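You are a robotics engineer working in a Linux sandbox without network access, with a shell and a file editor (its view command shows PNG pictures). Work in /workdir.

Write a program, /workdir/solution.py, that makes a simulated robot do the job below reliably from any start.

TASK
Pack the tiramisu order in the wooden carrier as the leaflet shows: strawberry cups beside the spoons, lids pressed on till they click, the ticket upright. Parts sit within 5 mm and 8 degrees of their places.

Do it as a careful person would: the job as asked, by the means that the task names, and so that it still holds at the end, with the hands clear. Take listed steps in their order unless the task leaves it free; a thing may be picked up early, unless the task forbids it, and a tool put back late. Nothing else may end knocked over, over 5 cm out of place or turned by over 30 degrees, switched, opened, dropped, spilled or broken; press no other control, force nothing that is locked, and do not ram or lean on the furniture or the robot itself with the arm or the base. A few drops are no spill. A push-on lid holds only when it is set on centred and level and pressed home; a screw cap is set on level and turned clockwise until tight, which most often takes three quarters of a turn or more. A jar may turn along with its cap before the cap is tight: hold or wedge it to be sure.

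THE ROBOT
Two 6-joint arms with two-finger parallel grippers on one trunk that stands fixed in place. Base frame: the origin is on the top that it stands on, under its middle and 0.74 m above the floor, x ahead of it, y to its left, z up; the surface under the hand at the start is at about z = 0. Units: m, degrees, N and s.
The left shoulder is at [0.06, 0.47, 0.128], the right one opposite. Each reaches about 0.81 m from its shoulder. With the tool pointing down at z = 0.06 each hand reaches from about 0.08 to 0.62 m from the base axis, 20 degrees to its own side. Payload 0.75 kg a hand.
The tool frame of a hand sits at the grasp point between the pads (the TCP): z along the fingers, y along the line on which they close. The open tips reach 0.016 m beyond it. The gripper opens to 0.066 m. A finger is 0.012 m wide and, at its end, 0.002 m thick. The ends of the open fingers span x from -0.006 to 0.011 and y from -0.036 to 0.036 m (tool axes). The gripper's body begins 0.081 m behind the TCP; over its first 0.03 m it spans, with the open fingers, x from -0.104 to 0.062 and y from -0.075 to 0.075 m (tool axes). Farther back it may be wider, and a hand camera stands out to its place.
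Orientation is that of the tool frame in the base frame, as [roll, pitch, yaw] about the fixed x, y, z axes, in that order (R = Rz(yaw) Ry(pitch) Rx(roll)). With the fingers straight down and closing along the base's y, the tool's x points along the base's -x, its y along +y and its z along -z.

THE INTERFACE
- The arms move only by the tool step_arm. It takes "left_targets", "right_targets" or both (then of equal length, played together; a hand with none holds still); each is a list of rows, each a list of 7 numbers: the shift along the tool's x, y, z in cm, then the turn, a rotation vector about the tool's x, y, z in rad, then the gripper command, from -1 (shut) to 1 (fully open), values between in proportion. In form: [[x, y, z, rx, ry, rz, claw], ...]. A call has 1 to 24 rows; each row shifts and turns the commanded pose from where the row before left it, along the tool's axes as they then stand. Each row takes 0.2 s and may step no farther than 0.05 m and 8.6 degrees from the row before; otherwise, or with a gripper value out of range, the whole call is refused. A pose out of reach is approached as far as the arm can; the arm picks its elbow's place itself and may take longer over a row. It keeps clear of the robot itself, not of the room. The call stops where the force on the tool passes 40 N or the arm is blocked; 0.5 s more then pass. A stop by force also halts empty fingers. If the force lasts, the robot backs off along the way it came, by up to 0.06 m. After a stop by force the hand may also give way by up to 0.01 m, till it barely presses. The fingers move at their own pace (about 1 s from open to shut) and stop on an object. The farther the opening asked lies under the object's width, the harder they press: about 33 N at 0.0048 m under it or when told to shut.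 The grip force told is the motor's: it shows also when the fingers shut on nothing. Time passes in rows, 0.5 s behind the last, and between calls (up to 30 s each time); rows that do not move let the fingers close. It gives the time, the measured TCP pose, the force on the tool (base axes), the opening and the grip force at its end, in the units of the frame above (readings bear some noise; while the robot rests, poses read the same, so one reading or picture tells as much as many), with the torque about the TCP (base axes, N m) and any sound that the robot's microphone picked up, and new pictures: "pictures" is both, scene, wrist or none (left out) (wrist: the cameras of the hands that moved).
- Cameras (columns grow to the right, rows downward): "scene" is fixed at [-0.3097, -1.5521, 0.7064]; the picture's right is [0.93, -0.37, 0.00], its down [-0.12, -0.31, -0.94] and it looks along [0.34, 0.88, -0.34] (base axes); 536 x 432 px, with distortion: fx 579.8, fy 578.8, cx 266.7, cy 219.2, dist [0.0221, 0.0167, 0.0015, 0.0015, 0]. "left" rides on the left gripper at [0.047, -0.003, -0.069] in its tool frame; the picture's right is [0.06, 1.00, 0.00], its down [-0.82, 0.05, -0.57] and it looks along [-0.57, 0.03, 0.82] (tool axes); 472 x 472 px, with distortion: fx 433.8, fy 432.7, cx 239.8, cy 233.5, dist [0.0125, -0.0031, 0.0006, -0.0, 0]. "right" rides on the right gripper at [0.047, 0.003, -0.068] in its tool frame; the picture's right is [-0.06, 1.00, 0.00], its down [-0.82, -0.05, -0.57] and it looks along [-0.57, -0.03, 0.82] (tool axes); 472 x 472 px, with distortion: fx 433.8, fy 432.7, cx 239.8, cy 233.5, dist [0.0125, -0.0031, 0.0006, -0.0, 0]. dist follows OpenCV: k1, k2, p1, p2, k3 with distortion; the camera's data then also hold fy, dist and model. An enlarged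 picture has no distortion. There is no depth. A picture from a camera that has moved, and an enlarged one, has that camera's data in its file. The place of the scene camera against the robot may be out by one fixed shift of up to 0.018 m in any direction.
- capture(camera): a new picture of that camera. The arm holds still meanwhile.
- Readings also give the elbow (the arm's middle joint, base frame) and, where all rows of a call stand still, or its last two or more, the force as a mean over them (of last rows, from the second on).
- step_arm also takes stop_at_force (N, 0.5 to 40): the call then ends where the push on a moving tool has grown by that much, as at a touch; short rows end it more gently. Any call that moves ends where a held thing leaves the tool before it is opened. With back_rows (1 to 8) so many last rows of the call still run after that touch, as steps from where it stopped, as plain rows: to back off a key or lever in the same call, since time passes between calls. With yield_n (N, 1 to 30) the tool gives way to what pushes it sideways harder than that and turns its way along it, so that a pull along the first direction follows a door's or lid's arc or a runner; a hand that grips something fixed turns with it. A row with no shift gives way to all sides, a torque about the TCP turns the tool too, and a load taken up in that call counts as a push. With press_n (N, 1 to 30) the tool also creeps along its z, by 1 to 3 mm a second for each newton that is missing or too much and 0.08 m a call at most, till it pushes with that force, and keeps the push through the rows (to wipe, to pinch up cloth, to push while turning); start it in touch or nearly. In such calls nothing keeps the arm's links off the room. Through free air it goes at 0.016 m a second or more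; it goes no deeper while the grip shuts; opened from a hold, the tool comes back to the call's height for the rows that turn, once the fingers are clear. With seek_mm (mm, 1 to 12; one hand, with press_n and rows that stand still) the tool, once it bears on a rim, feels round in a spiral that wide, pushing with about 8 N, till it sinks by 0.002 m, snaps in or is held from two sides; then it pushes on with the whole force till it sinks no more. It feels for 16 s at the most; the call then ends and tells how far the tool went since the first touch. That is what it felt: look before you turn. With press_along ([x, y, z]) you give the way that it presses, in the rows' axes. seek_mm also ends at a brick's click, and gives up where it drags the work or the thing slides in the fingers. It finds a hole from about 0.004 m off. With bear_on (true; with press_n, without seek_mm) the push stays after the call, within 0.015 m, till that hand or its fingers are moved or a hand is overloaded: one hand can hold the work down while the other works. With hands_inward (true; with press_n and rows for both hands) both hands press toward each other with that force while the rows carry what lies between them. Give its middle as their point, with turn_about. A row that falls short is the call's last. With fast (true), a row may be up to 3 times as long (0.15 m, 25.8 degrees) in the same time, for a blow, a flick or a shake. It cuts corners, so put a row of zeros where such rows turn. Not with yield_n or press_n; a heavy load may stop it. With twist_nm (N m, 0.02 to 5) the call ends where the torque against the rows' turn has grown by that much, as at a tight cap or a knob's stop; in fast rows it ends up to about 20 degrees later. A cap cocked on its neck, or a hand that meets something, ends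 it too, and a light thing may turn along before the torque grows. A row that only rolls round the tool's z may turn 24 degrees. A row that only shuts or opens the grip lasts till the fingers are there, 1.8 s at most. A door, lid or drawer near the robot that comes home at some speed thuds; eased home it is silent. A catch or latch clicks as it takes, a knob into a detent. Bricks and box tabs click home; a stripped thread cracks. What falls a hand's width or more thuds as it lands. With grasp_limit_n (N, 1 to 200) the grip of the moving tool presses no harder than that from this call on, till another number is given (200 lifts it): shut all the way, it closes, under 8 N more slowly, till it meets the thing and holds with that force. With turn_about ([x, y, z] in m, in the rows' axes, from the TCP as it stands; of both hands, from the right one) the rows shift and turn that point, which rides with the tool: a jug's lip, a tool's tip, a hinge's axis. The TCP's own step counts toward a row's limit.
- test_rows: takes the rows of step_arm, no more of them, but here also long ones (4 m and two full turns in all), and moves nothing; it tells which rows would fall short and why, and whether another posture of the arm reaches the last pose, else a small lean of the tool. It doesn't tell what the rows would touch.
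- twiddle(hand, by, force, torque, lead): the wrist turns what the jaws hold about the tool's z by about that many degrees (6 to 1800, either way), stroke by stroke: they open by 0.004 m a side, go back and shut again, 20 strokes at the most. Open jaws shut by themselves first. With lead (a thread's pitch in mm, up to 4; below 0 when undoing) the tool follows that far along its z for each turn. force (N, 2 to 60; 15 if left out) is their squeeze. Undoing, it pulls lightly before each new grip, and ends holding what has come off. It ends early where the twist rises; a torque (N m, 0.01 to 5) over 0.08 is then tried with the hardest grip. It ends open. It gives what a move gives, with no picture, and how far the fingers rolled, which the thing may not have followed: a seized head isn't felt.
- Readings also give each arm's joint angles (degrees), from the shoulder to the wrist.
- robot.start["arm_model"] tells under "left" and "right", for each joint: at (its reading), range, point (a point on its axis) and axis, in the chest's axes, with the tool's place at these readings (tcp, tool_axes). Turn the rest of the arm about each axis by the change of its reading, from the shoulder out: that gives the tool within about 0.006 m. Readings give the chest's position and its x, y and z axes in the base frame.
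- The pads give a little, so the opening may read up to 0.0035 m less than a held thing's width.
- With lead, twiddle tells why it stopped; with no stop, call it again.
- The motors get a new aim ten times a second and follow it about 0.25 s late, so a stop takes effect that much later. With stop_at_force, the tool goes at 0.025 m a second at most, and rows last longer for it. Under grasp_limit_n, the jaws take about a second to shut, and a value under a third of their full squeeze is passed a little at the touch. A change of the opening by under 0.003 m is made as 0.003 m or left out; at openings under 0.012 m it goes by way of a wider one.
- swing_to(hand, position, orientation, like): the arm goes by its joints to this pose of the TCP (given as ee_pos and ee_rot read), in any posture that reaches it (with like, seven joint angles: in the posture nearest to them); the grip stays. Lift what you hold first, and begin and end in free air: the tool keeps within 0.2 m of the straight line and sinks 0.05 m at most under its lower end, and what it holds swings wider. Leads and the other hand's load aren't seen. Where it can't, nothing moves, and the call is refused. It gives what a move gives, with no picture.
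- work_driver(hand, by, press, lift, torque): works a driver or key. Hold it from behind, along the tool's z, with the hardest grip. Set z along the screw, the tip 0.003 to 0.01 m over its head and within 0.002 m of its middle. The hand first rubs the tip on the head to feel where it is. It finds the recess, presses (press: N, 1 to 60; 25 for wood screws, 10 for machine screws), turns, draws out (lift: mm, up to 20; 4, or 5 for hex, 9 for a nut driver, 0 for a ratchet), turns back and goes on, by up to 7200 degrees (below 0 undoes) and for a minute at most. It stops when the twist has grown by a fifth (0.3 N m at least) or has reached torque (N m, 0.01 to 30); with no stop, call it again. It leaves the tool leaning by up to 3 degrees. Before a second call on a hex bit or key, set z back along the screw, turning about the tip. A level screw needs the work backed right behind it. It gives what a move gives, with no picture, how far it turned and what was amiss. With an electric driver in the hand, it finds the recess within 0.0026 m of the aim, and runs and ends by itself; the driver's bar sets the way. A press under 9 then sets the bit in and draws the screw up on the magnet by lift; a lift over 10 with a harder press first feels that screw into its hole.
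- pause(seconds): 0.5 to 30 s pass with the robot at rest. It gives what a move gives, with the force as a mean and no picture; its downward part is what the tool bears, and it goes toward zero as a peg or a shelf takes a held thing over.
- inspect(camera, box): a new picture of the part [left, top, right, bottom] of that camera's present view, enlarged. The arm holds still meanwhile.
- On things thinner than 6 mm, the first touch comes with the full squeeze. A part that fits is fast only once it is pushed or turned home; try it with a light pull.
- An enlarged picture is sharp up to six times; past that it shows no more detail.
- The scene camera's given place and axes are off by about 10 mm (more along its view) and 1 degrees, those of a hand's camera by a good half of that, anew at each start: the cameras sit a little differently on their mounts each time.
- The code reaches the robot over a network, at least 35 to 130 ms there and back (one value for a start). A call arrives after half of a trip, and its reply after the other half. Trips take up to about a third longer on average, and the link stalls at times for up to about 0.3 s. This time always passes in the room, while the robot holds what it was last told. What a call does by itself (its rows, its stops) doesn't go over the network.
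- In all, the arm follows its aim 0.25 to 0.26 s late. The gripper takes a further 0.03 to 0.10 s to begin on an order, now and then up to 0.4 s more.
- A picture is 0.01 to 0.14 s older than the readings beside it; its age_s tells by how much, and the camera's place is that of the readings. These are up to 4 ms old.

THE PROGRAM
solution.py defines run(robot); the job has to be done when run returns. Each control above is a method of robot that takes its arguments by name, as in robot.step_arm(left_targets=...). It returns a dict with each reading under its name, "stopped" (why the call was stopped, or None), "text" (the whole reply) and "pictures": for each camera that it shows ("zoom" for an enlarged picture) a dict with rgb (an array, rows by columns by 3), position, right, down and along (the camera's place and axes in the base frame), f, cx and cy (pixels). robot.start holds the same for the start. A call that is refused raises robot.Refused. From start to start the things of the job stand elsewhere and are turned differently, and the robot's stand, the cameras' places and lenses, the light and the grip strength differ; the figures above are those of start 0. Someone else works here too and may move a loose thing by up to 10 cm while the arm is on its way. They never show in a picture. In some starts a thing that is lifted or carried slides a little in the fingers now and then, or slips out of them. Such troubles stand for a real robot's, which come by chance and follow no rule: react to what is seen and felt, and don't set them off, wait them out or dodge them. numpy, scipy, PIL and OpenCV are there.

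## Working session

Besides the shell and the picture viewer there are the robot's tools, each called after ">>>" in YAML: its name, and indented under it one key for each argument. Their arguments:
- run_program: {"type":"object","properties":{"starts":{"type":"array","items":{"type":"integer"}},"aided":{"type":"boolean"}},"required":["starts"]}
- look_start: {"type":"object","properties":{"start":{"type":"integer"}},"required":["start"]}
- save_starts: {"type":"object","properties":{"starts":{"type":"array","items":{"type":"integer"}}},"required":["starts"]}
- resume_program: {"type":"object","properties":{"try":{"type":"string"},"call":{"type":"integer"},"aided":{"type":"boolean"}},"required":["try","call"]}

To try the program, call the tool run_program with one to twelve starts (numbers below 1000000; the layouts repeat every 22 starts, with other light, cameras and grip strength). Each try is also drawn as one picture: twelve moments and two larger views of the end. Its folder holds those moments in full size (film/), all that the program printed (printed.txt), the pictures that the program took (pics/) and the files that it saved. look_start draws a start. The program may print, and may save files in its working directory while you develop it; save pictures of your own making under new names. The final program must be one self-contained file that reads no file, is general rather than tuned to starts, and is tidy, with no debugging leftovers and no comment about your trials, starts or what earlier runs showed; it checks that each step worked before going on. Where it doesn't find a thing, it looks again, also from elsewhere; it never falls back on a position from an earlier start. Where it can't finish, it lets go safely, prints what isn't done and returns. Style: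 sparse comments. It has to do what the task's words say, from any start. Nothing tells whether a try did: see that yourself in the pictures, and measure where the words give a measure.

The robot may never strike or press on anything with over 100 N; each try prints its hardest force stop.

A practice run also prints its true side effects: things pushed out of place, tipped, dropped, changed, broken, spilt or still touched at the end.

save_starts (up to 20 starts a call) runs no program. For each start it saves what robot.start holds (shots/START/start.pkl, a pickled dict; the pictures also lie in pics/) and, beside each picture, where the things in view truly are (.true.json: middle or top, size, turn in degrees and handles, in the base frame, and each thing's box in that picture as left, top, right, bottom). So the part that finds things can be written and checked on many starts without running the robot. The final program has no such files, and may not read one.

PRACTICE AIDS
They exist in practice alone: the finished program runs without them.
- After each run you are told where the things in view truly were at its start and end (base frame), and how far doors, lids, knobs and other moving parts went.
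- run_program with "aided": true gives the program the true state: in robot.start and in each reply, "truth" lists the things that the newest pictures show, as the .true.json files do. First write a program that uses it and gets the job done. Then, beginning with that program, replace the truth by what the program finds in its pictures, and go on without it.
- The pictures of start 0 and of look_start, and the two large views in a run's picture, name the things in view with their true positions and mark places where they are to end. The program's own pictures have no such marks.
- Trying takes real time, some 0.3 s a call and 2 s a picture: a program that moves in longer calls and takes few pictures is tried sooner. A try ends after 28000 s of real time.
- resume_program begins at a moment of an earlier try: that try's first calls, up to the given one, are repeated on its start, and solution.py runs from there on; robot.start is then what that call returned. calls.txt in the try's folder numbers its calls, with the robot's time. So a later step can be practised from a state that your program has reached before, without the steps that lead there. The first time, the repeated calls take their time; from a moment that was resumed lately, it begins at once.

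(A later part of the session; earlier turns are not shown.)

View /workdir/tmp/scenes0.png

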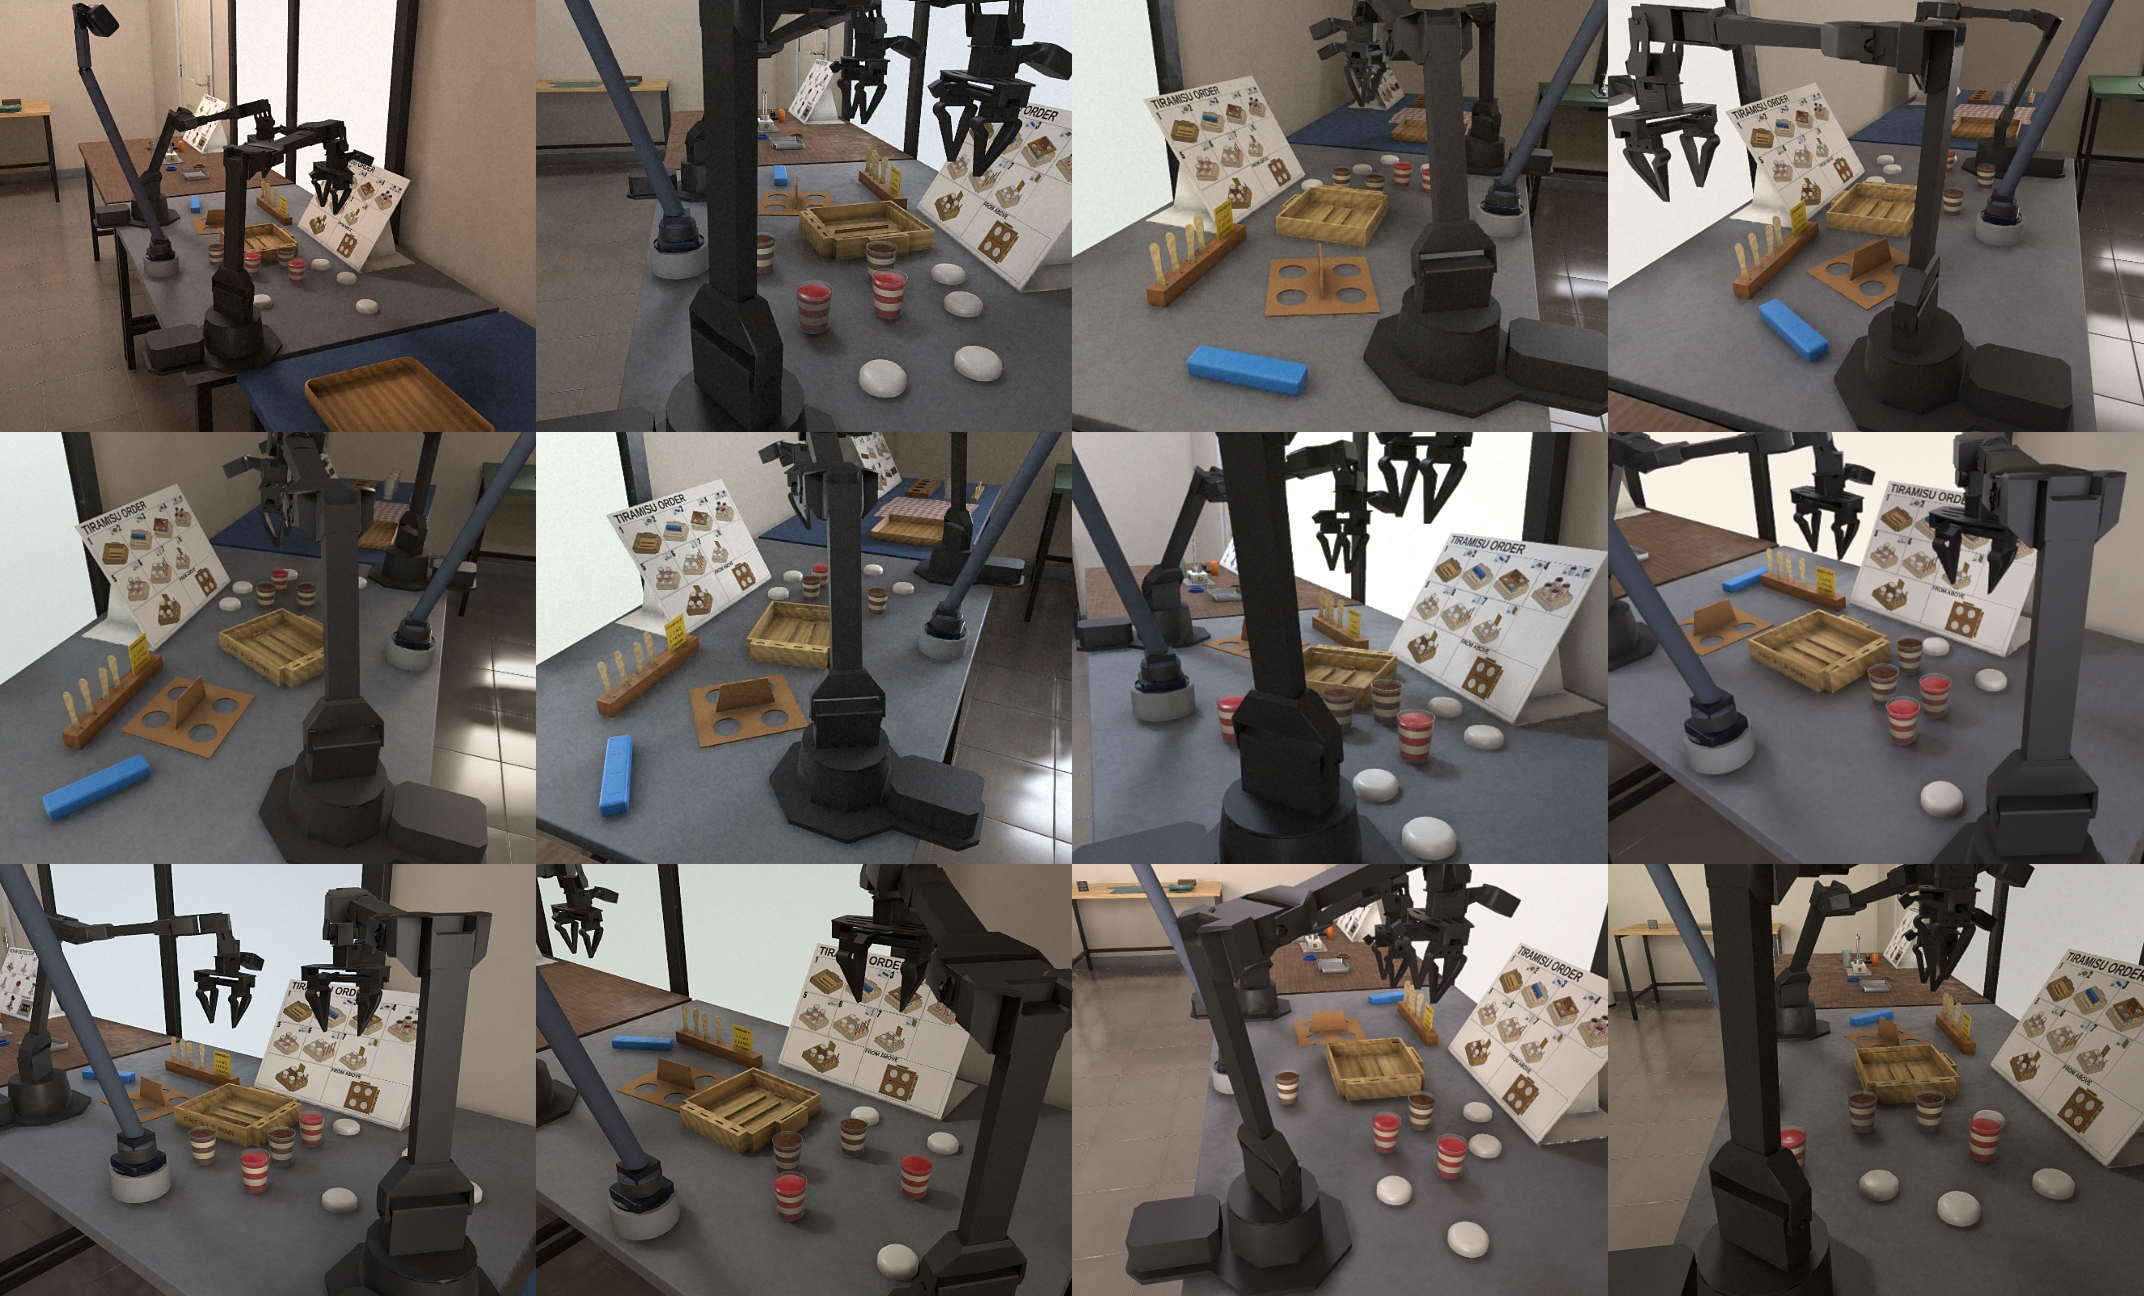

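```bash
cd /workdir; cat > solution.py <<'E'
import numpy as np
from PIL import Image
def run(robot):
    print([a for a in dir(robot) if not a.startswith('_')])
    def z(box,name):
        r=robot.inspect(camera='scene',box=box)
        p=r['pictures']['zoom']
        print({k:v for k,v in p.items() if k!='rgb'},p['rgb'].shape)
        Image.fromarray(p['rgb']).save(name+'.png')
    z([60,40,240,220],'a')
    z([70,55,160,145],'b')
    z([120,45,210,135],'c')
    z([100,110,190,200],'d')
    z([150,90,240,180],'e')
    z([210,170,340,260],'f')
    z([50,190,170,320],'g')
    z([110,230,260,330],'h')
    print(robot.start.get('truth'))
E
```

```text
(no output)
```

>>> run_program:
  starts: [4]
  aided: true

```text
start 4: the program ran to its end; ended at 2 s after 8 calls; force stops 0; side effects: none; picture: runs/004_start4/film.png
truly, at the start (base frame, m): wooden dessert carrier middle [0.261, 0.065, 0.02], turned 150.0 degrees; ice pack middle [0.4, 0.549, 0.012], turned -124.0 degrees; card pot holder middle [0.358, 0.335, 0.029], turned -93.0 degrees; coffee tiramisu cup middle [0.281, -0.172, 0.03], turned 110.0 degrees; coffee tiramisu cup middle [0.38, -0.139, 0.03], turned -16.0 degrees; strawberry tiramisu cup middle [0.379, -0.244, 0.03], turned 12.0 degrees; wooden dessert spoon middle [0.502, 0.465, 0.053], turned -90.0 degrees; wooden dessert spoon middle [0.502, 0.425, 0.053], turned -90.0 degrees; wooden dessert spoon middle [0.497, 0.385, 0.053], turned -90.0 degrees; wooden dessert spoon middle [0.502, 0.345, 0.053], turned -90.0 degrees; order ticket middle [0.501, 0.265, 0.049], turned -90.0 degrees; domed lid middle [0.183, -0.365, 0.008], turned -7.0 degrees; domed lid middle [0.385, -0.353, 0.008], turned 87.0 degrees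; domed lid middle [0.468, -0.106, 0.008], turned -124.0 degrees; domed lid middle [0.478, -0.218, 0.008], turned -90.0 degrees; leaflet middle [0.628, -0.045, 0.133], turned -91.0 degrees
truly, at the end (base frame, m): wooden dessert carrier middle [0.261, 0.065, 0.02], turned 150.0 degrees; ice pack middle [0.4, 0.549, 0.012], turned -124.0 degrees; card pot holder middle [0.358, 0.335, 0.029], turned -93.0 degrees; coffee tiramisu cup middle [0.281, -0.172, 0.03], turned 110.0 degrees; coffee tiramisu cup middle [0.38, -0.139, 0.03], turned -16.0 degrees; strawberry tiramisu cup middle [0.379, -0.244, 0.03], turned 12.0 degrees; wooden dessert spoon middle [0.502, 0.465, 0.053], turned -90.0 degrees; wooden dessert spoon middle [0.502, 0.425, 0.053], turned -90.0 degrees; wooden dessert spoon middle [0.497, 0.385, 0.053], turned -90.0 degrees; wooden dessert spoon middle [0.502, 0.345, 0.053], turned -90.0 degrees; order ticket middle [0.501, 0.265, 0.049], turned -90.0 degrees; domed lid middle [0.183, -0.365, 0.008], turned -7.0 degrees; domed lid middle [0.385, -0.353, 0.008], turned 87.0 degrees; domed lid middle [0.468, -0.106, 0.008], turned -124.0 degrees; domed lid middle [0.478, -0.218, 0.008], turned -90.0 degrees; leaflet middle [0.628, -0.045, 0.133], turned -91.0 degrees
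7 ,  0.    ]), 'down': array([-0.1712,  0.4784, -0.8613]), 'along': array([ 0.2903, -0.8109, -0.5081]), 'f': 1759.8, 'cx': 559.8, 'cy': -0.5, 'age_s': 0.068} (434, 536, 3)
[{'name': 'wooden dessert carrier', 'centre': [0.261, 0.065, 0.02], 'size': [0.22, 0.204, 0.04], 'yaw': 150.0, 'tilt': 0, 'foot_top_z': [0.0, 0.04]}, {'name': 'ice pack', 'centre': [0.4, 0.549, 0.012], 'size': [0.15, 0.036, 0.024], 'yaw': -124.0, 'tilt': 0, 'foot_top_z': [0.0, 0.024]}, {'name': 'card pot holder', 'centre': [0.358, 0.335, 0.029], 'size': [0.185, 0.175, 0.058], 'yaw': -93.0, 'tilt': 0, 'foot_top_z': [0.0, 0.058]}, {'name': 'coffee tiramisu cup', 'centre': [0.281, -0.172, 0.03], 'size': [0.051, 0.051, 0.06], 'yaw': 110.0, 'tilt': 0, 'foot_top_z': [0.0, 0.06]}, {'name': 'coffee tiramisu cup', 'centre': [0.38, -0.139, 0.03], 'size': [0.051, 0.051, 0.06], 'yaw': -16.0, 'tilt': 0, 'foot_top_z': [0.0, 0.06]}, {'name': 'strawberry tiramisu cup', 'centre': [0.379, -0.244, 0.03], 'size': [0.051, 0.051, 0.06], 'yaw': 12.0, 'tilt': 0, 'foot_top_z': [0.0, 0.06]}, {'name': 'wooden dessert spoon', 'centre': [0.502, 0.465, 0.053], 'size': [0.002, 0.017, 0.094], 'yaw': -90.0, 'tilt': 3, 'foot_top_z': [0.006, 0.1]}, {'name': 'wooden dessert spoon', 'centre': [0.502, 0.425, 0.053], 'size': [0.002, 0.017, 0.094], 'yaw': -90.0, 'tilt': 3, 'foot_top_z': [0.006, 0.1]}, {'name': 'wooden dessert spoon', 'centre': [0.497, 0.385, 0.053], 'size': [0.002, 0.017, 0.094], 'yaw': -90.0, 'tilt': 3, 'foot_top_z': [0.006, 0.1]}, {'name': 'wooden dessert spoon', 'centre': [0.502, 0.345, 0.053], 'size': [0.002, 0.017, 0.094], 'yaw': -90.0, 'tilt': 3, 'foot_top_z': [0.006, 0.1]}, {'name': 'order ticket', 'centre': [0.501, 0.265, 0.049], 'size': [0.06, 0.002, 0.085], 'yaw': -90.0, 'tilt': 2, 'foot_top_z': [0.006, 0.091]}, {'name':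 'domed lid', 'centre': [0.183, -0.365, 0.008], 'size': [0.056, 0.056, 0.016], 'yaw': -7.0, 'tilt': 0, 'foot_top_z': [0.0, 0.017]}, {'name': 'domed lid', 'centre': [0.385, -0.353, 0.008], 'size': [0.056, 0.056, 0.016], 'yaw': 87.0, 'tilt': 0, 'foot_top_z': [0.0, 0.017]}, {'name': 'domed lid', 'centre': [0.468, -0.106, 0.008], 'size': [0.056, 0.056, 0.016], 'yaw': -124.0, 'tilt': 0, 'foot_top_z': [0.0, 0.017]}, {'name': 'domed lid', 'centre': [0.478, -0.218, 0.008], 'size': [0.056, 0.056, 0.016], 'yaw': -90.0, 'tilt': 0, 'foot_top_z': [0.0, 0.017]}, {'name': 'leaflet', 'centre': [0.628, -0.045, 0.133], 'size': [0.42, 0.193, 0.265], 'yaw': -91.0, 'tilt': 0, 'foot_top_z': [0.0, 0.265]}]
```

```bash
cd /workdir; ls -R runs/004_start4; cat runs/004_start4/printed.txt | head -3; cat runs/004_start4/calls.txt; python3 -c "
from PIL import Image
W=Image.new('RGB',(536*4,440*2))
for i,n in enumerate('abcdefgh'):
    W.paste(Image.open(f'runs/004_start4/{n}.png'),(536*(i%4),440*(i//4)))
W.save('tmp/m.png')"
```

```text
runs/004_start4:
a.png
b.png
c.png
calls.txt
d.png
e.png
f.png
film
film.png
g.png
h.png
pics
printed.txt
solution.py

runs/004_start4/film:
00_0s.png
01_0s.png
02_0s.png
03_0s.png
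04_0s.png
05_0s.png
06_2s.png
07_2s.png
08_2s.png
09_2s.png
10_2s.png
11_2s.png

runs/004_start4/pics:
000_left.json
000_left.png
000_right.json
000_right.png
000_scene.json
000_scene.png
001_zoom.json
001_zoom.png
002_zoom.json
002_zoom.png
003_zoom.json
003_zoom.png
004_zoom.json
004_zoom.png
005_zoom.json
005_zoom.png
006_zoom.json
006_zoom.png
007_zoom.json
007_zoom.png
008_zoom.json
008_zoom.png
['Refused', 'start']
{'position': array([-0.0203,  0.98  ,  0.5756]), 'right': array([-0.9415, -0.337 ,  0.    ]), 'down': array([-0.1712,  0.4784, -0.8613]), 'along': array([ 0.2903, -0.8109, -0.5081]), 'f': 1185.7, 'cx': 548.7, 'cy': 431.9, 'age_s': 0.088} (434, 536, 3)
{'position': array([-0.0203,  0.98  ,  0.5756]), 'right': array([-0.9415, -0.337 ,  0.    ]), 'down': array([-0.1712,  0.4784, -0.8613]), 'along': array([ 0.2903, -0.8109, -0.5081]), 'f': 2372.6, 'cx': 998.4, 'cy': 791.9, 'age_s': 0.108} (434, 536, 3)
1 0.1 s inspect
2 0.3 s inspect
3 0.5 s inspect
4 0.7 s inspect
5 1.0 s inspect
6 1.2 s inspect
7 1.4 s inspect
8 1.6 s inspect
```

View /workdir/tmp/m.png

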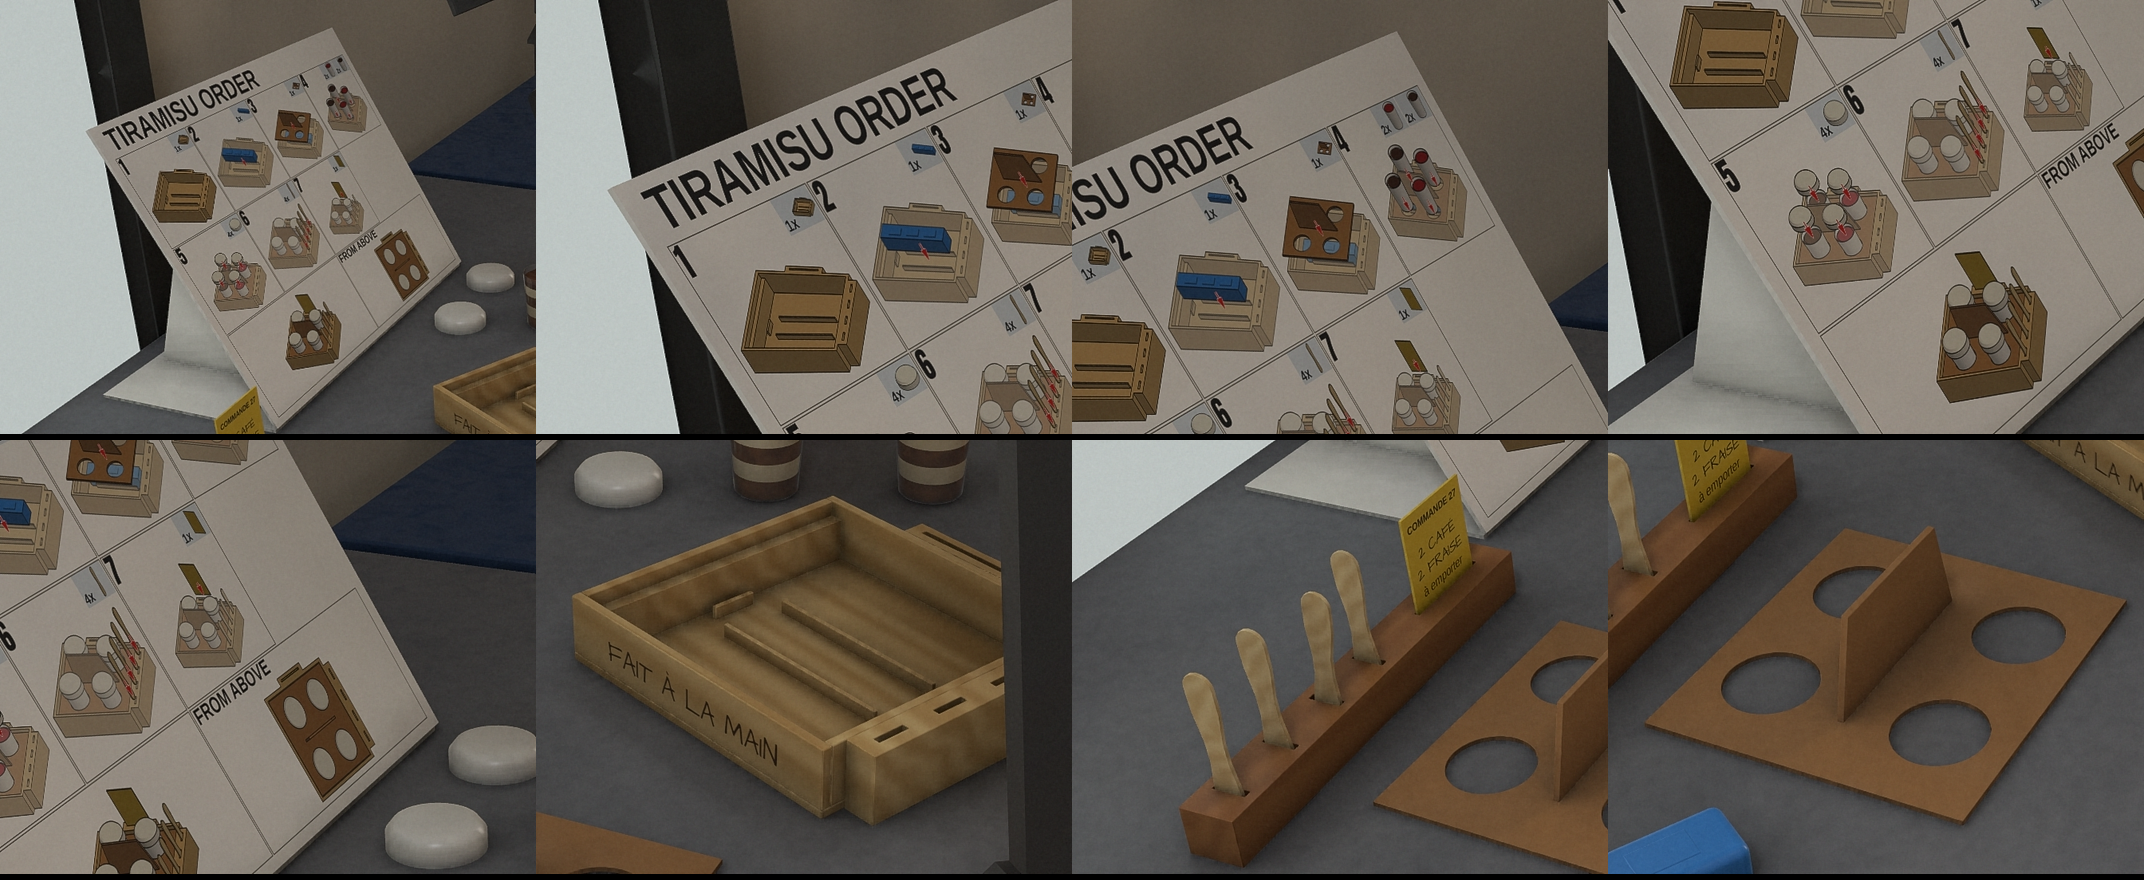

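View /workdir/runs/004_start4/film.png

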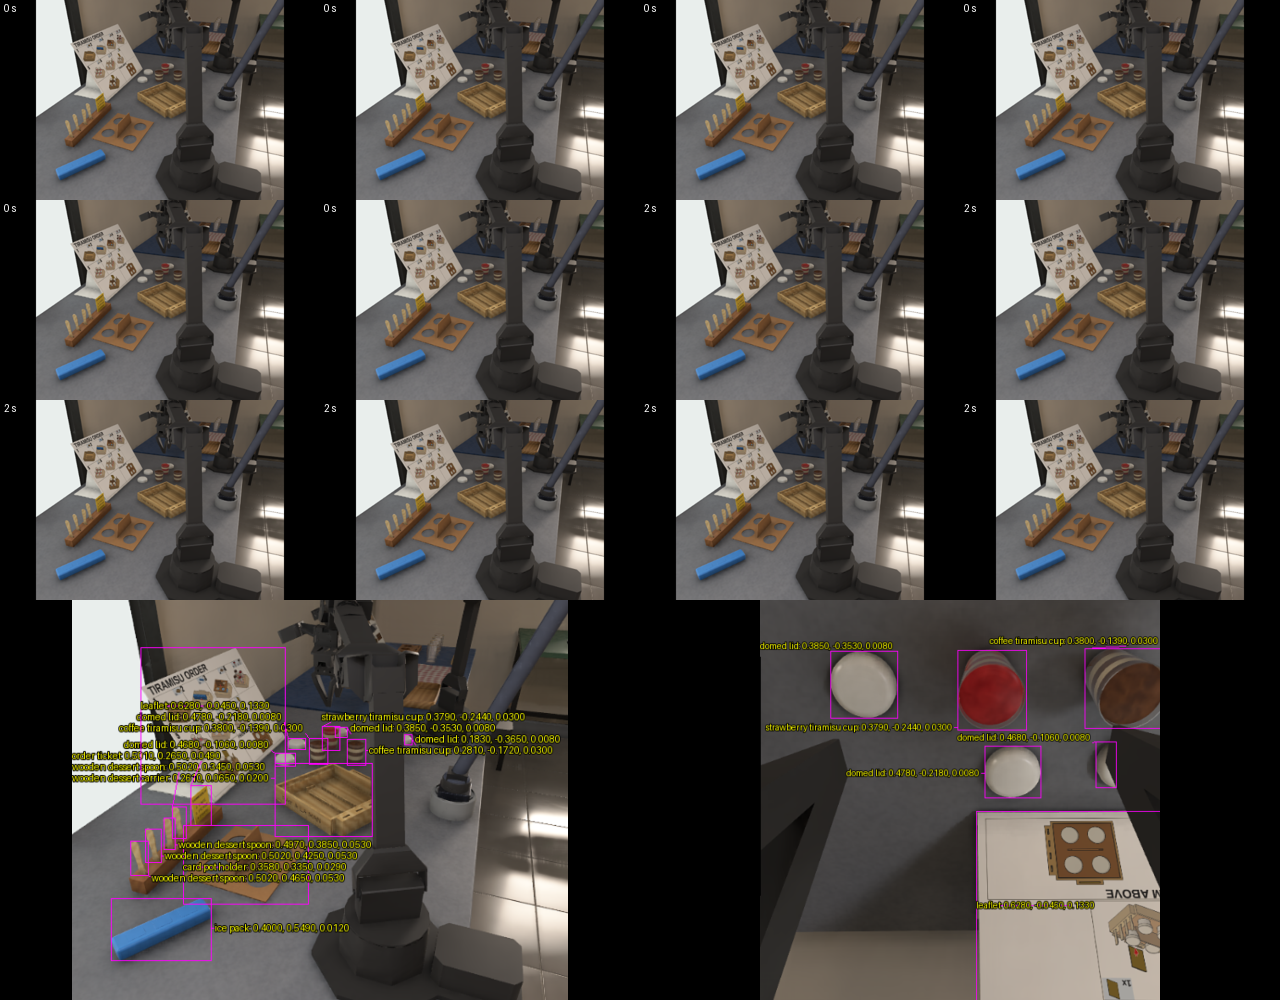

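```bash
cd /workdir; cat > tmp/mont.py <<'E'
import pickle,json,numpy as np
from PIL import Image
W=Image.new('RGB',(236*8,236*6))
for s in range(22):
    d=pickle.load(open(f'shots/{s}/start.pkl','rb'))
    for j,c in enumerate(['right','left']):
        i=2*s+j
        W.paste(Image.fromarray(d['pictures'][c]['rgb']).resize((236,236)),(236*(i%8),236*(i//8)))
    print(s,[ (d['pictures'][c]['f'],d['pictures'][c]['fy'],d['pictures'][c]['cx'],d['pictures'][c]['cy'],list(d['pictures'][c]['dist'][:2])) for c in ['left']], d['left_ee_rot'],d['right_ee_rot'],d['arm_model']['left']['point'][1])
W.save('tmp/m.png')
E
python3 tmp/mont.py | sed 's/np.float64//g'; python3 -c "
import cv2,scipy,numpy;print(cv2.__version__,scipy.__version__,numpy.__version__)"; ls $(python3 -c "import numpy,os;print(os.path.dirname(os.path.dirname(numpy.__file__)))"); which gcc g++
```

```text
0 [(433.8, 432.7, 239.8, 233.5, [(0.0125), (-0.0031)])] [179.4, -0.4, -180.0] [-179.6, -0.4, -179.9] [0.06, 0.47, 0.0]
1 [(433.8, 432.7, 239.8, 233.5, [(0.0125), (-0.0031)])] [179.3, -0.5, 179.9] [-179.6, -0.5, -179.9] [0.06, 0.47, 0.0]
2 [(433.8, 432.7, 239.8, 233.5, [(0.0125), (-0.0031)])] [179.3, -0.3, 179.9] [-179.5, -0.5, -179.9] [0.06, 0.47, 0.0]
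3 [(433.8, 432.7, 239.8, 233.5, [(0.0125), (-0.0031)])] [180.0, -0.7, 180.0] [-179.9, -0.3, 180.0] [0.06, 0.47, 0.0]
4 [(433.8, 432.7, 239.8, 233.5, [(0.0125), (-0.0031)])] [179.3, -0.4, -180.0] [-179.6, -0.5, -179.9] [0.06, 0.47, 0.0]
5 [(433.8, 432.7, 239.8, 233.5, [(0.0125), (-0.0031)])] [179.3, -0.3, 180.0] [-179.7, -0.6, -179.9] [0.06, 0.47, 0.0]
6 [(433.8, 432.7, 239.8, 233.5, [(0.0125), (-0.0031)])] [179.3, -0.4, 180.0] [-179.6, -0.3, 179.9] [0.06, 0.47, 0.0]
7 [(433.8, 432.7, 239.8, 233.5, [(0.0125), (-0.0031)])] [179.3, -0.4, -180.0] [-179.6, -0.5, -179.8] [0.06, 0.47, 0.0]
8 [(433.8, 432.7, 239.8, 233.5, [(0.0125), (-0.0031)])] [179.5, -0.4, 180.0] [-179.7, -0.3, -179.9] [0.06, 0.47, 0.0]
9 [(433.8, 432.7, 239.8, 233.5, [(0.0125), (-0.0031)])] [-179.0, -1.9, 180.0] [-179.5, -0.3, -180.0] [0.06, 0.47, 0.0]
10 [(433.8, 432.7, 239.8, 233.5, [(0.0125), (-0.0031)])] [179.1, -0.6, 180.0] [-179.6, -0.5, -179.9] [0.06, 0.47, 0.0]
11 [(433.8, 432.7, 239.8, 233.5, [(0.0125), (-0.0031)])] [179.4, -0.4, -180.0] [-179.5, -0.4, -179.8] [0.06, 0.47, 0.0]
12 [(433.8, 432.7, 239.8, 233.5, [(0.0125), (-0.0031)])] [179.3, -0.4, 179.9] [-179.7, -0.7, -179.9] [0.06, 0.47, 0.0]
13 [(433.8, 432.7, 239.8, 233.5, [(0.0125), (-0.0031)])] [179.3, -0.5, -180.0] [-179.6, -0.5, -179.9] [0.06, 0.47, 0.0]
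14 [(433.8, 432.7, 239.8, 233.5, [(0.0125), (-0.0031)])] [179.4, -0.4, 179.8] [-179.8, -0.6, 179.7] [0.06, 0.47, 0.0]
15 [(433.8, 432.7, 239.8, 233.5, [(0.0125), (-0.0031)])] [179.4, -0.4, -180.0] [-179.6, -0.5, -179.8] [0.06, 0.47, 0.0]
16 [(433.8, 432.7, 239.8, 233.5, [(0.0125), (-0.0031)])] [179.3, -0.5, 179.9] [-179.6, -0.6, -179.9] [0.06, 0.47, 0.0]
17 [(433.8, 432.7, 239.8, 233.5, [(0.0125), (-0.0031)])] [-179.1, -2.0, -179.9] [-179.6, -0.4, -179.9] [0.06, 0.47, 0.0]
18 [(433.8, 432.7, 239.8, 233.5, [(0.0125), (-0.0031)])] [179.9, -0.6, -179.9] [-179.9, -0.2, 180.0] [0.06, 0.47, 0.0]
19 [(433.8, 432.7, 239.8, 233.5, [(0.0125), (-0.0031)])] [179.4, -0.4, 179.9] [-179.8, -0.5, -179.8] [0.06, 0.47, 0.0]
20 [(433.8, 432.7, 239.8, 233.5, [(0.0125), (-0.0031)])] [179.2, -0.4, 179.9] [-179.7, -0.5, 180.0] [0.06, 0.47, 0.0]
21 [(433.8, 432.7, 239.8, 233.5, [(0.0125), (-0.0031)])] [179.4, -0.5, -180.0] [-179.7, -0.6, -179.8] [0.06, 0.47, 0.0]
4.12.0 1.16.1 2.3.5
OpenGL
PIL
__pycache__
absl
absl_py-2.2.2.dist-info
etils
etils-1.12.0.dist-info
fsspec
fsspec-2024.12.0.dist-info
glfw
glfw-2.10.0.dist-info
importlib_resources
importlib_resources-6.4.4.dist-info
mujoco
mujoco-3.10.0.dist-info
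mujoco.libs
numpy
numpy-2.3.5.dist-info
numpy.libs
pillow-12.3.0.dist-info
pillow.libs
pyopengl-3.1.10.dist-info
scipy
scipy-1.16.1.dist-info
scipy.libs
typing_extensions-4.15.0.dist-info
typing_extensions.py
zipp
zipp-3.21.0.dist-infowhich: no gcc in (/usr/local/sbin:/usr/local/bin:/usr/sbin:/usr/bin:/sbin:/bin)
which: no g++ in (/usr/local/sbin:/usr/local/bin:/usr/sbin:/usr/bin:/sbin:/bin)
```

View /workdir/tmp/m.png

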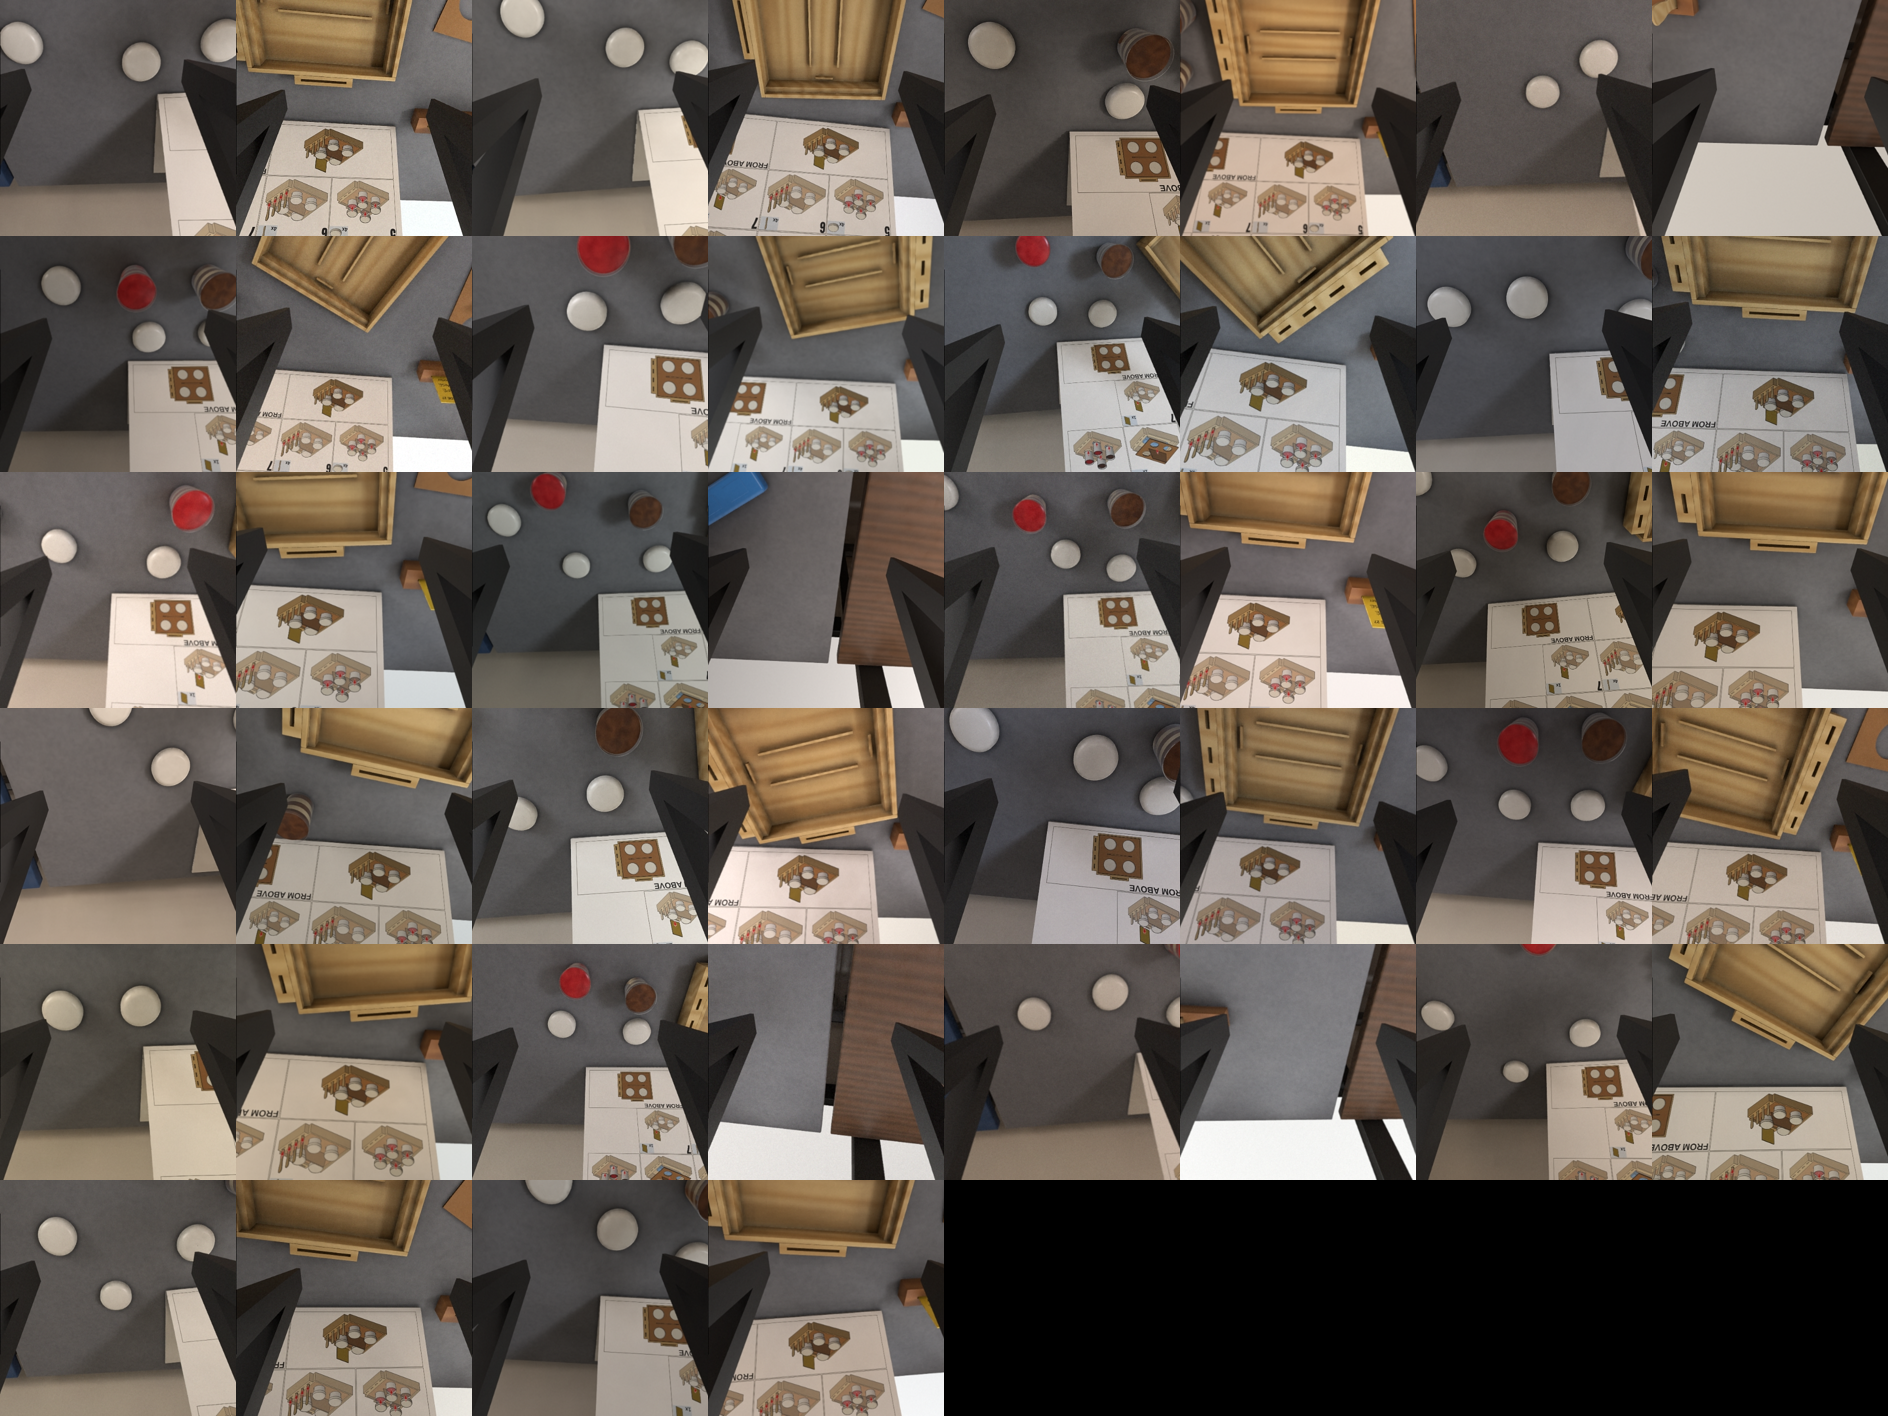

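```bash
cd /workdir; cat > tmp/base.py <<'E'
import numpy as np, pickle
from scipy.spatial.transform import Rotation as Rot
LOG=[]
def T_of(p,R):
    T=np.eye(4);T[:3,:3]=R;T[:3,3]=p;return T
def reading(r,h): return T_of(r[h+'_ee_pos'],Rot.from_euler('xyz',r[h+'_ee_rot'],degrees=True).as_matrix())
def down(yaw=0,tilt=0):
    return (Rot.from_euler('z',yaw,degrees=True)*Rot.from_euler('y',180-tilt,degrees=True)).as_matrix()
def rows_between(A,B,g,step=0.04,ang=7.5,n=None):
    d=B[:3,3]-A[:3,3]; rv=Rot.from_matrix(A[:3,:3].T@B[:3,:3]).as_rotvec()
    n=n or max(1,int(np.ceil(max(np.linalg.norm(d)/step,np.degrees(np.linalg.norm(rv))/ang))))
    out=[]
    for i in range(n):
        R=A[:3,:3]@Rot.from_rotvec(rv*i/n).as_matrix()
        out.append([*map(float,R.T@d/n*100),*map(float,rv/n),g])
    return out
class Rb:
    def __init__(s,robot):
        s.r=robot; s.last=robot.start; s.cmd={h:reading(robot.start,h) for h in('left','right')}; s.g={'left':1,'right':1}
        LOG.append(('start',{},robot.start))
    def call(s,name,**k):
        r=getattr(s.r,name)(**k); LOG.append((name,k,r))
        if 'left_ee_pos' in r: s.last=r
        return r
    def go(s,h,T,g=None,step=0.04,**k):
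        if g is not None: s.g[h]=g
        rows=rows_between(s.cmd[h],T,s.g[h],step)
        for i in range(0,len(rows),24):
            r=s.call('step_arm',**{h+'_targets':rows[i:i+24]},**(k if i+24>=len(rows) else {}))
        s.cmd[h]=T.copy()
        M=reading(r,h)
        print(h,'t',r['t'],'cmd',T[:3,3].round(4),'err mm',((M[:3,3]-T[:3,3])*1000).round(1),'deg',np.degrees(Rot.from_matrix(M[:3,:3]@T[:3,:3].T).as_rotvec()).round(1),'F',r[h+'_wrist_force'],'w',r[h+'_width'],r['stopped'])
        return r
    def save(s): pickle.dump(LOG,open('log.pkl','wb'))
E
cat tmp/base.py > solution.py; cat >> solution.py <<'E'
def run(robot):
    b=Rb(robot)
    try:
        r=b.go('left',b.cmd['left'].copy()); print(r['text']); print(r.keys())
        for i in range(3): b.go('left',b.cmd['left'].copy())
        b.go('right',T_of([0.25,-0.35,0.3],down(0,-20)),pictures='wrist')
        b.go('left',T_of([0.30,0.05,0.24],down(0,-20)),pictures='wrist')
        for i in range(3): b.go('left',b.cmd['left'].copy())
        for i in range(8):
            T=b.cmd['left'].copy(); T[0,3]+=0.001; b.go('left',T)
        for i in range(8):
            T=b.cmd['left'].copy(); T[0,3]-=0.001; b.go('left',T)
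        for i in range(8):
            T=b.cmd['left'].copy(); T[2,3]+=0.001; b.go('left',T)
        for i in range(8):
            T=b.cmd['left'].copy(); T[2,3]-=0.001; b.go('left',T)
        r=b.call('capture',camera='left'); print(r['text'],r.keys())
        b.go('left',T_of([0.26,0.05,0.22],down(0,0)),pictures='wrist')
        b.go('left',T_of([0.30,0.12,0.2],down(-60,-10)),pictures='wrist')
        b.go('left',T_of([0.30,0.16,0.16],down(-90,0)),pictures='wrist')
        b.go('left',T_of([0.33,0.05,0.14],down(-90,0)),pictures='wrist')
        b.go('left',T_of([0.30,0.10,0.2],down(-120,-10)),pictures='wrist')
        b.go('left',T_of([0.25,0.31,0.22],down(0,-20)),pictures='wrist')
        b.go('left',T_of([0.25,0.40,0.15],down(-60,0)),pictures='wrist')
        b.go('left',T_of([0.27,0.53,0.18],down(0,-20)),pictures='wrist')
        b.go('left',T_of([0.45,0.40,0.16],down(0,0)),pictures='wrist')
        b.go('left',T_of([0.45,0.28,0.16],down(0,0)),pictures='wrist')
        b.go('left',T_of([0.48,0.45,0.16],down(-60,10)),pictures='wrist')
        b.go('right',T_of([0.3,-0.2,0.15],down(30,0)),pictures='wrist')
        b.go('right',T_of([0.31,-0.24,0.10],down(45,20)),pictures='wrist')
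        b.go('right',T_of([0.41,-0.44,0.06],down(10,20)),pictures='wrist')
        b.go('right',T_of([0.41,-0.44,0.06],down(10,20)),g=0,pictures='wrist')
        b.go('right',T_of([0.41,-0.44,0.06],down(10,20)),g=-1,pictures='wrist')
    finally: b.save()
E
```

```text
(no output)
```

>>> run_program:
  starts: [0]
  aided: true

```text
start 0: the program ran to its end; ended at 64 s after 58 calls; force stops 0; side effects: none; picture: runs/005_start0/film.png
truly, at the start (base frame, m): wooden dessert carrier middle [0.331, 0.049, 0.02], turned -90.0 degrees; ice pack middle [0.249, 0.537, 0.012], turned -105.0 degrees; card pot holder middle [0.279, 0.31, 0.029], turned 170.0 degrees; coffee tiramisu cup middle [0.163, -0.015, 0.03], turned 14.0 degrees; strawberry tiramisu cup middle [0.238, -0.121, 0.03], turned 66.0 degrees; coffee tiramisu cup middle [0.345, -0.115, 0.03], turned -39.0 degrees; strawberry tiramisu cup middle [0.335, -0.212, 0.03], turned -148.0 degrees; wooden dessert spoon middle [0.502, 0.465, 0.053], turned -90.0 degrees; wooden dessert spoon middle [0.502, 0.425, 0.053], turned -90.0 degrees; wooden dessert spoon middle [0.497, 0.385, 0.053], turned -90.0 degrees; wooden dessert spoon middle [0.502, 0.345, 0.053], turned -90.0 degrees; order ticket middle [0.501, 0.265, 0.049], turned -90.0 degrees; domed lid middle [0.193, -0.303, 0.008], turned 133.0 degrees; domed lid middle [0.433, -0.426, 0.008], turned -30.0 degrees; domed lid middle [0.444, -0.147, 0.008], turned -82.0 degrees; domed lid middle [0.469, -0.259, 0.008], turned -108.0 degrees
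truly, at the end (base frame, m): wooden dessert carrier middle [0.331, 0.049, 0.02], turned -90.0 degrees; ice pack middle [0.249, 0.537, 0.012], turned -105.0 degrees; card pot holder middle [0.279, 0.31, 0.029], turned 170.0 degrees; coffee tiramisu cup middle [0.163, -0.015, 0.03], turned 14.0 degrees; strawberry tiramisu cup middle [0.238, -0.121, 0.03], turned 66.0 degrees; coffee tiramisu cup middle [0.345, -0.115, 0.03], turned -39.0 degrees; strawberry tiramisu cup middle [0.335, -0.212, 0.03], turned -148.0 degrees; wooden dessert spoon middle [0.502, 0.465, 0.053], turned -90.0 degrees; wooden dessert spoon middle [0.502, 0.425, 0.053], turned -90.0 degrees; wooden dessert spoon middle [0.497, 0.385, 0.053], turned -90.0 degrees; wooden dessert spoon middle [0.502, 0.345, 0.053], turned -90.0 degrees; order ticket middle [0.501, 0.265, 0.049], turned -90.0 degrees; domed lid middle [0.193, -0.303, 0.008], turned 133.0 degrees; domed lid middle [0.433, -0.426, 0.008], turned -30.0 degrees; domed lid middle [0.444, -0.147, 0.008], turned -82.0 degrees; domed lid middle [0.469, -0.259, 0.008], turned -108.0 degrees
.05  0.245] err mm [ 1.  -1.5 -4.8] deg [0.2 0.2 0.1] F [5.9, -7.8, 3.0] w 0.066 None
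left t 30.9 cmd [0.3   0.05  0.244] err mm [ 1.2 -1.9 -8.3] deg [0.7 0.5 0.2] F [13.1, -16.2, 7.6] w 0.066 None
left t 31.7 cmd [0.3   0.05  0.243] err mm [ 1.2 -1.8 -7.4] deg [0.7 0.5 0.2] F [-3.7, 4.4, -6.4] w 0.066 None
left t 32.5 cmd [0.3   0.05  0.242] err mm [  1.7  -2.5 -12.8] deg [1.  0.7 0.1] F [17.0, -22.5, 8.8] w 0.066 None
left t 33.2 cmd [0.3   0.05  0.241] err mm [  1.5  -2.2 -12.1] deg [1.  0.7 0.1] F [17.4, -22.3, 9.4] w 0.066 None
left t 34.0 cmd [0.3  0.05 0.24] err mm [  1.6  -2.4 -12.4] deg [1.  0.7 0.1] F [17.2, -22.7, 9.3] w 0.066 None
taken dict_keys(['stopped', 'text', 'taken', 'truth', 'pictures'])
left t 35.3 cmd [0.26 0.05 0.22] err mm [  1.4  -2.8 -10.2] deg [ 1.1  0.7 -0.2] F [8.9, -19.6, 7.3] w 0.066 None
left t 37.7 cmd [0.3  0.12 0.2 ] err mm [ 1.3 -4.7 -7.4] deg [0.5 0.4 0.1] F [9.7, -15.8, 2.6] w 0.066 None
left t 39.3 cmd [0.3  0.16 0.16] err mm [-0.6 -1.6 -5.8] deg [1.  0.5 0.1] F [8.7, -12.8, 2.2] w 0.066 None
left t 40.5 cmd [0.33 0.05 0.14] err mm [2.8 2.4 4. ] deg [-0.2 -0.4 -0.1] F [-10.0, 15.1, -5.2] w 0.066 None
left t 42.1 cmd [0.3 0.1 0.2] err mm [ 4.7 -3.6 -7.9] deg [0.7 0.6 0.5] F [9.8, -15.5, 2.1] w 0.066 None
left t 46.1 cmd [0.25 0.31 0.22] err mm [ 3.1  0.3 -2. ] deg [-0.2  0.6 -0.7] F [9.1, -6.2, 4.7] w 0.066 None
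left t 48.5 cmd [0.25 0.4  0.15] err mm [ 1.7 -1.4  0.2] deg [-0.4  0.6 -0. ] F [8.6, -3.8, 3.3] w 0.066 None
left t 50.9 cmd [0.27 0.53 0.18] err mm [-0.1 -1.  -3.1] deg [-1.3 -0.5 -0.7] F [-9.4, -2.5, -6.6] w 0.066 None
left t 52.8 cmd [0.45 0.4  0.16] err mm [-5.5 -1.9  1. ] deg [-1.1  0.7 -0.3] F [-12.1, 3.9, -2.5] w 0.066 None
left t 54.0 cmd [0.45 0.28 0.16] err mm [-3.4  1.3 -0.1] deg [-1.   0.1 -0.2] F [-13.2, 6.5, -4.9] w 0.066 None
left t 56.5 cmd [0.48 0.45 0.16] err mm [-1.1 -1.3 -8. ] deg [-0.8  1.   0.2] F [4.4, -1.0, -0.6] w 0.066 None
right t 58.3 cmd [ 0.3  -0.2   0.15] err mm [ 0.8 -1.4  5.3] deg [ 0.5 -0.5 -0.5] F [1.0, 0.0, 5.0] w 0.066 None
right t 59.7 cmd [ 0.31 -0.24  0.1 ] err mm [ 1.6  0.6 -2.2] deg [-1.2  0.2 -0.1] F [7.1, 8.6, -0.9] w 0.066 None
right t 61.5 cmd [ 0.41 -0.44  0.06] err mm [-4.5  2.1  4.5] deg [ 0.3 -0.1  0.3] F [-10.2, -2.1, 0.9] w 0.066 None
right t 62.7 cmd [ 0.41 -0.44  0.06] err mm [-2.8  0.3  3.8] deg [ 0.4 -0.  -0.2] F [-8.9, 0.5, -0.5] w 0.033 None
right t 64.1 cmd [ 0.41 -0.44  0.06] err mm [-2.4 -0.2  4. ] deg [ 0.4 -0.1 -0.1] F [-5.1, 0.2, 1.1] w 0.0 None
```

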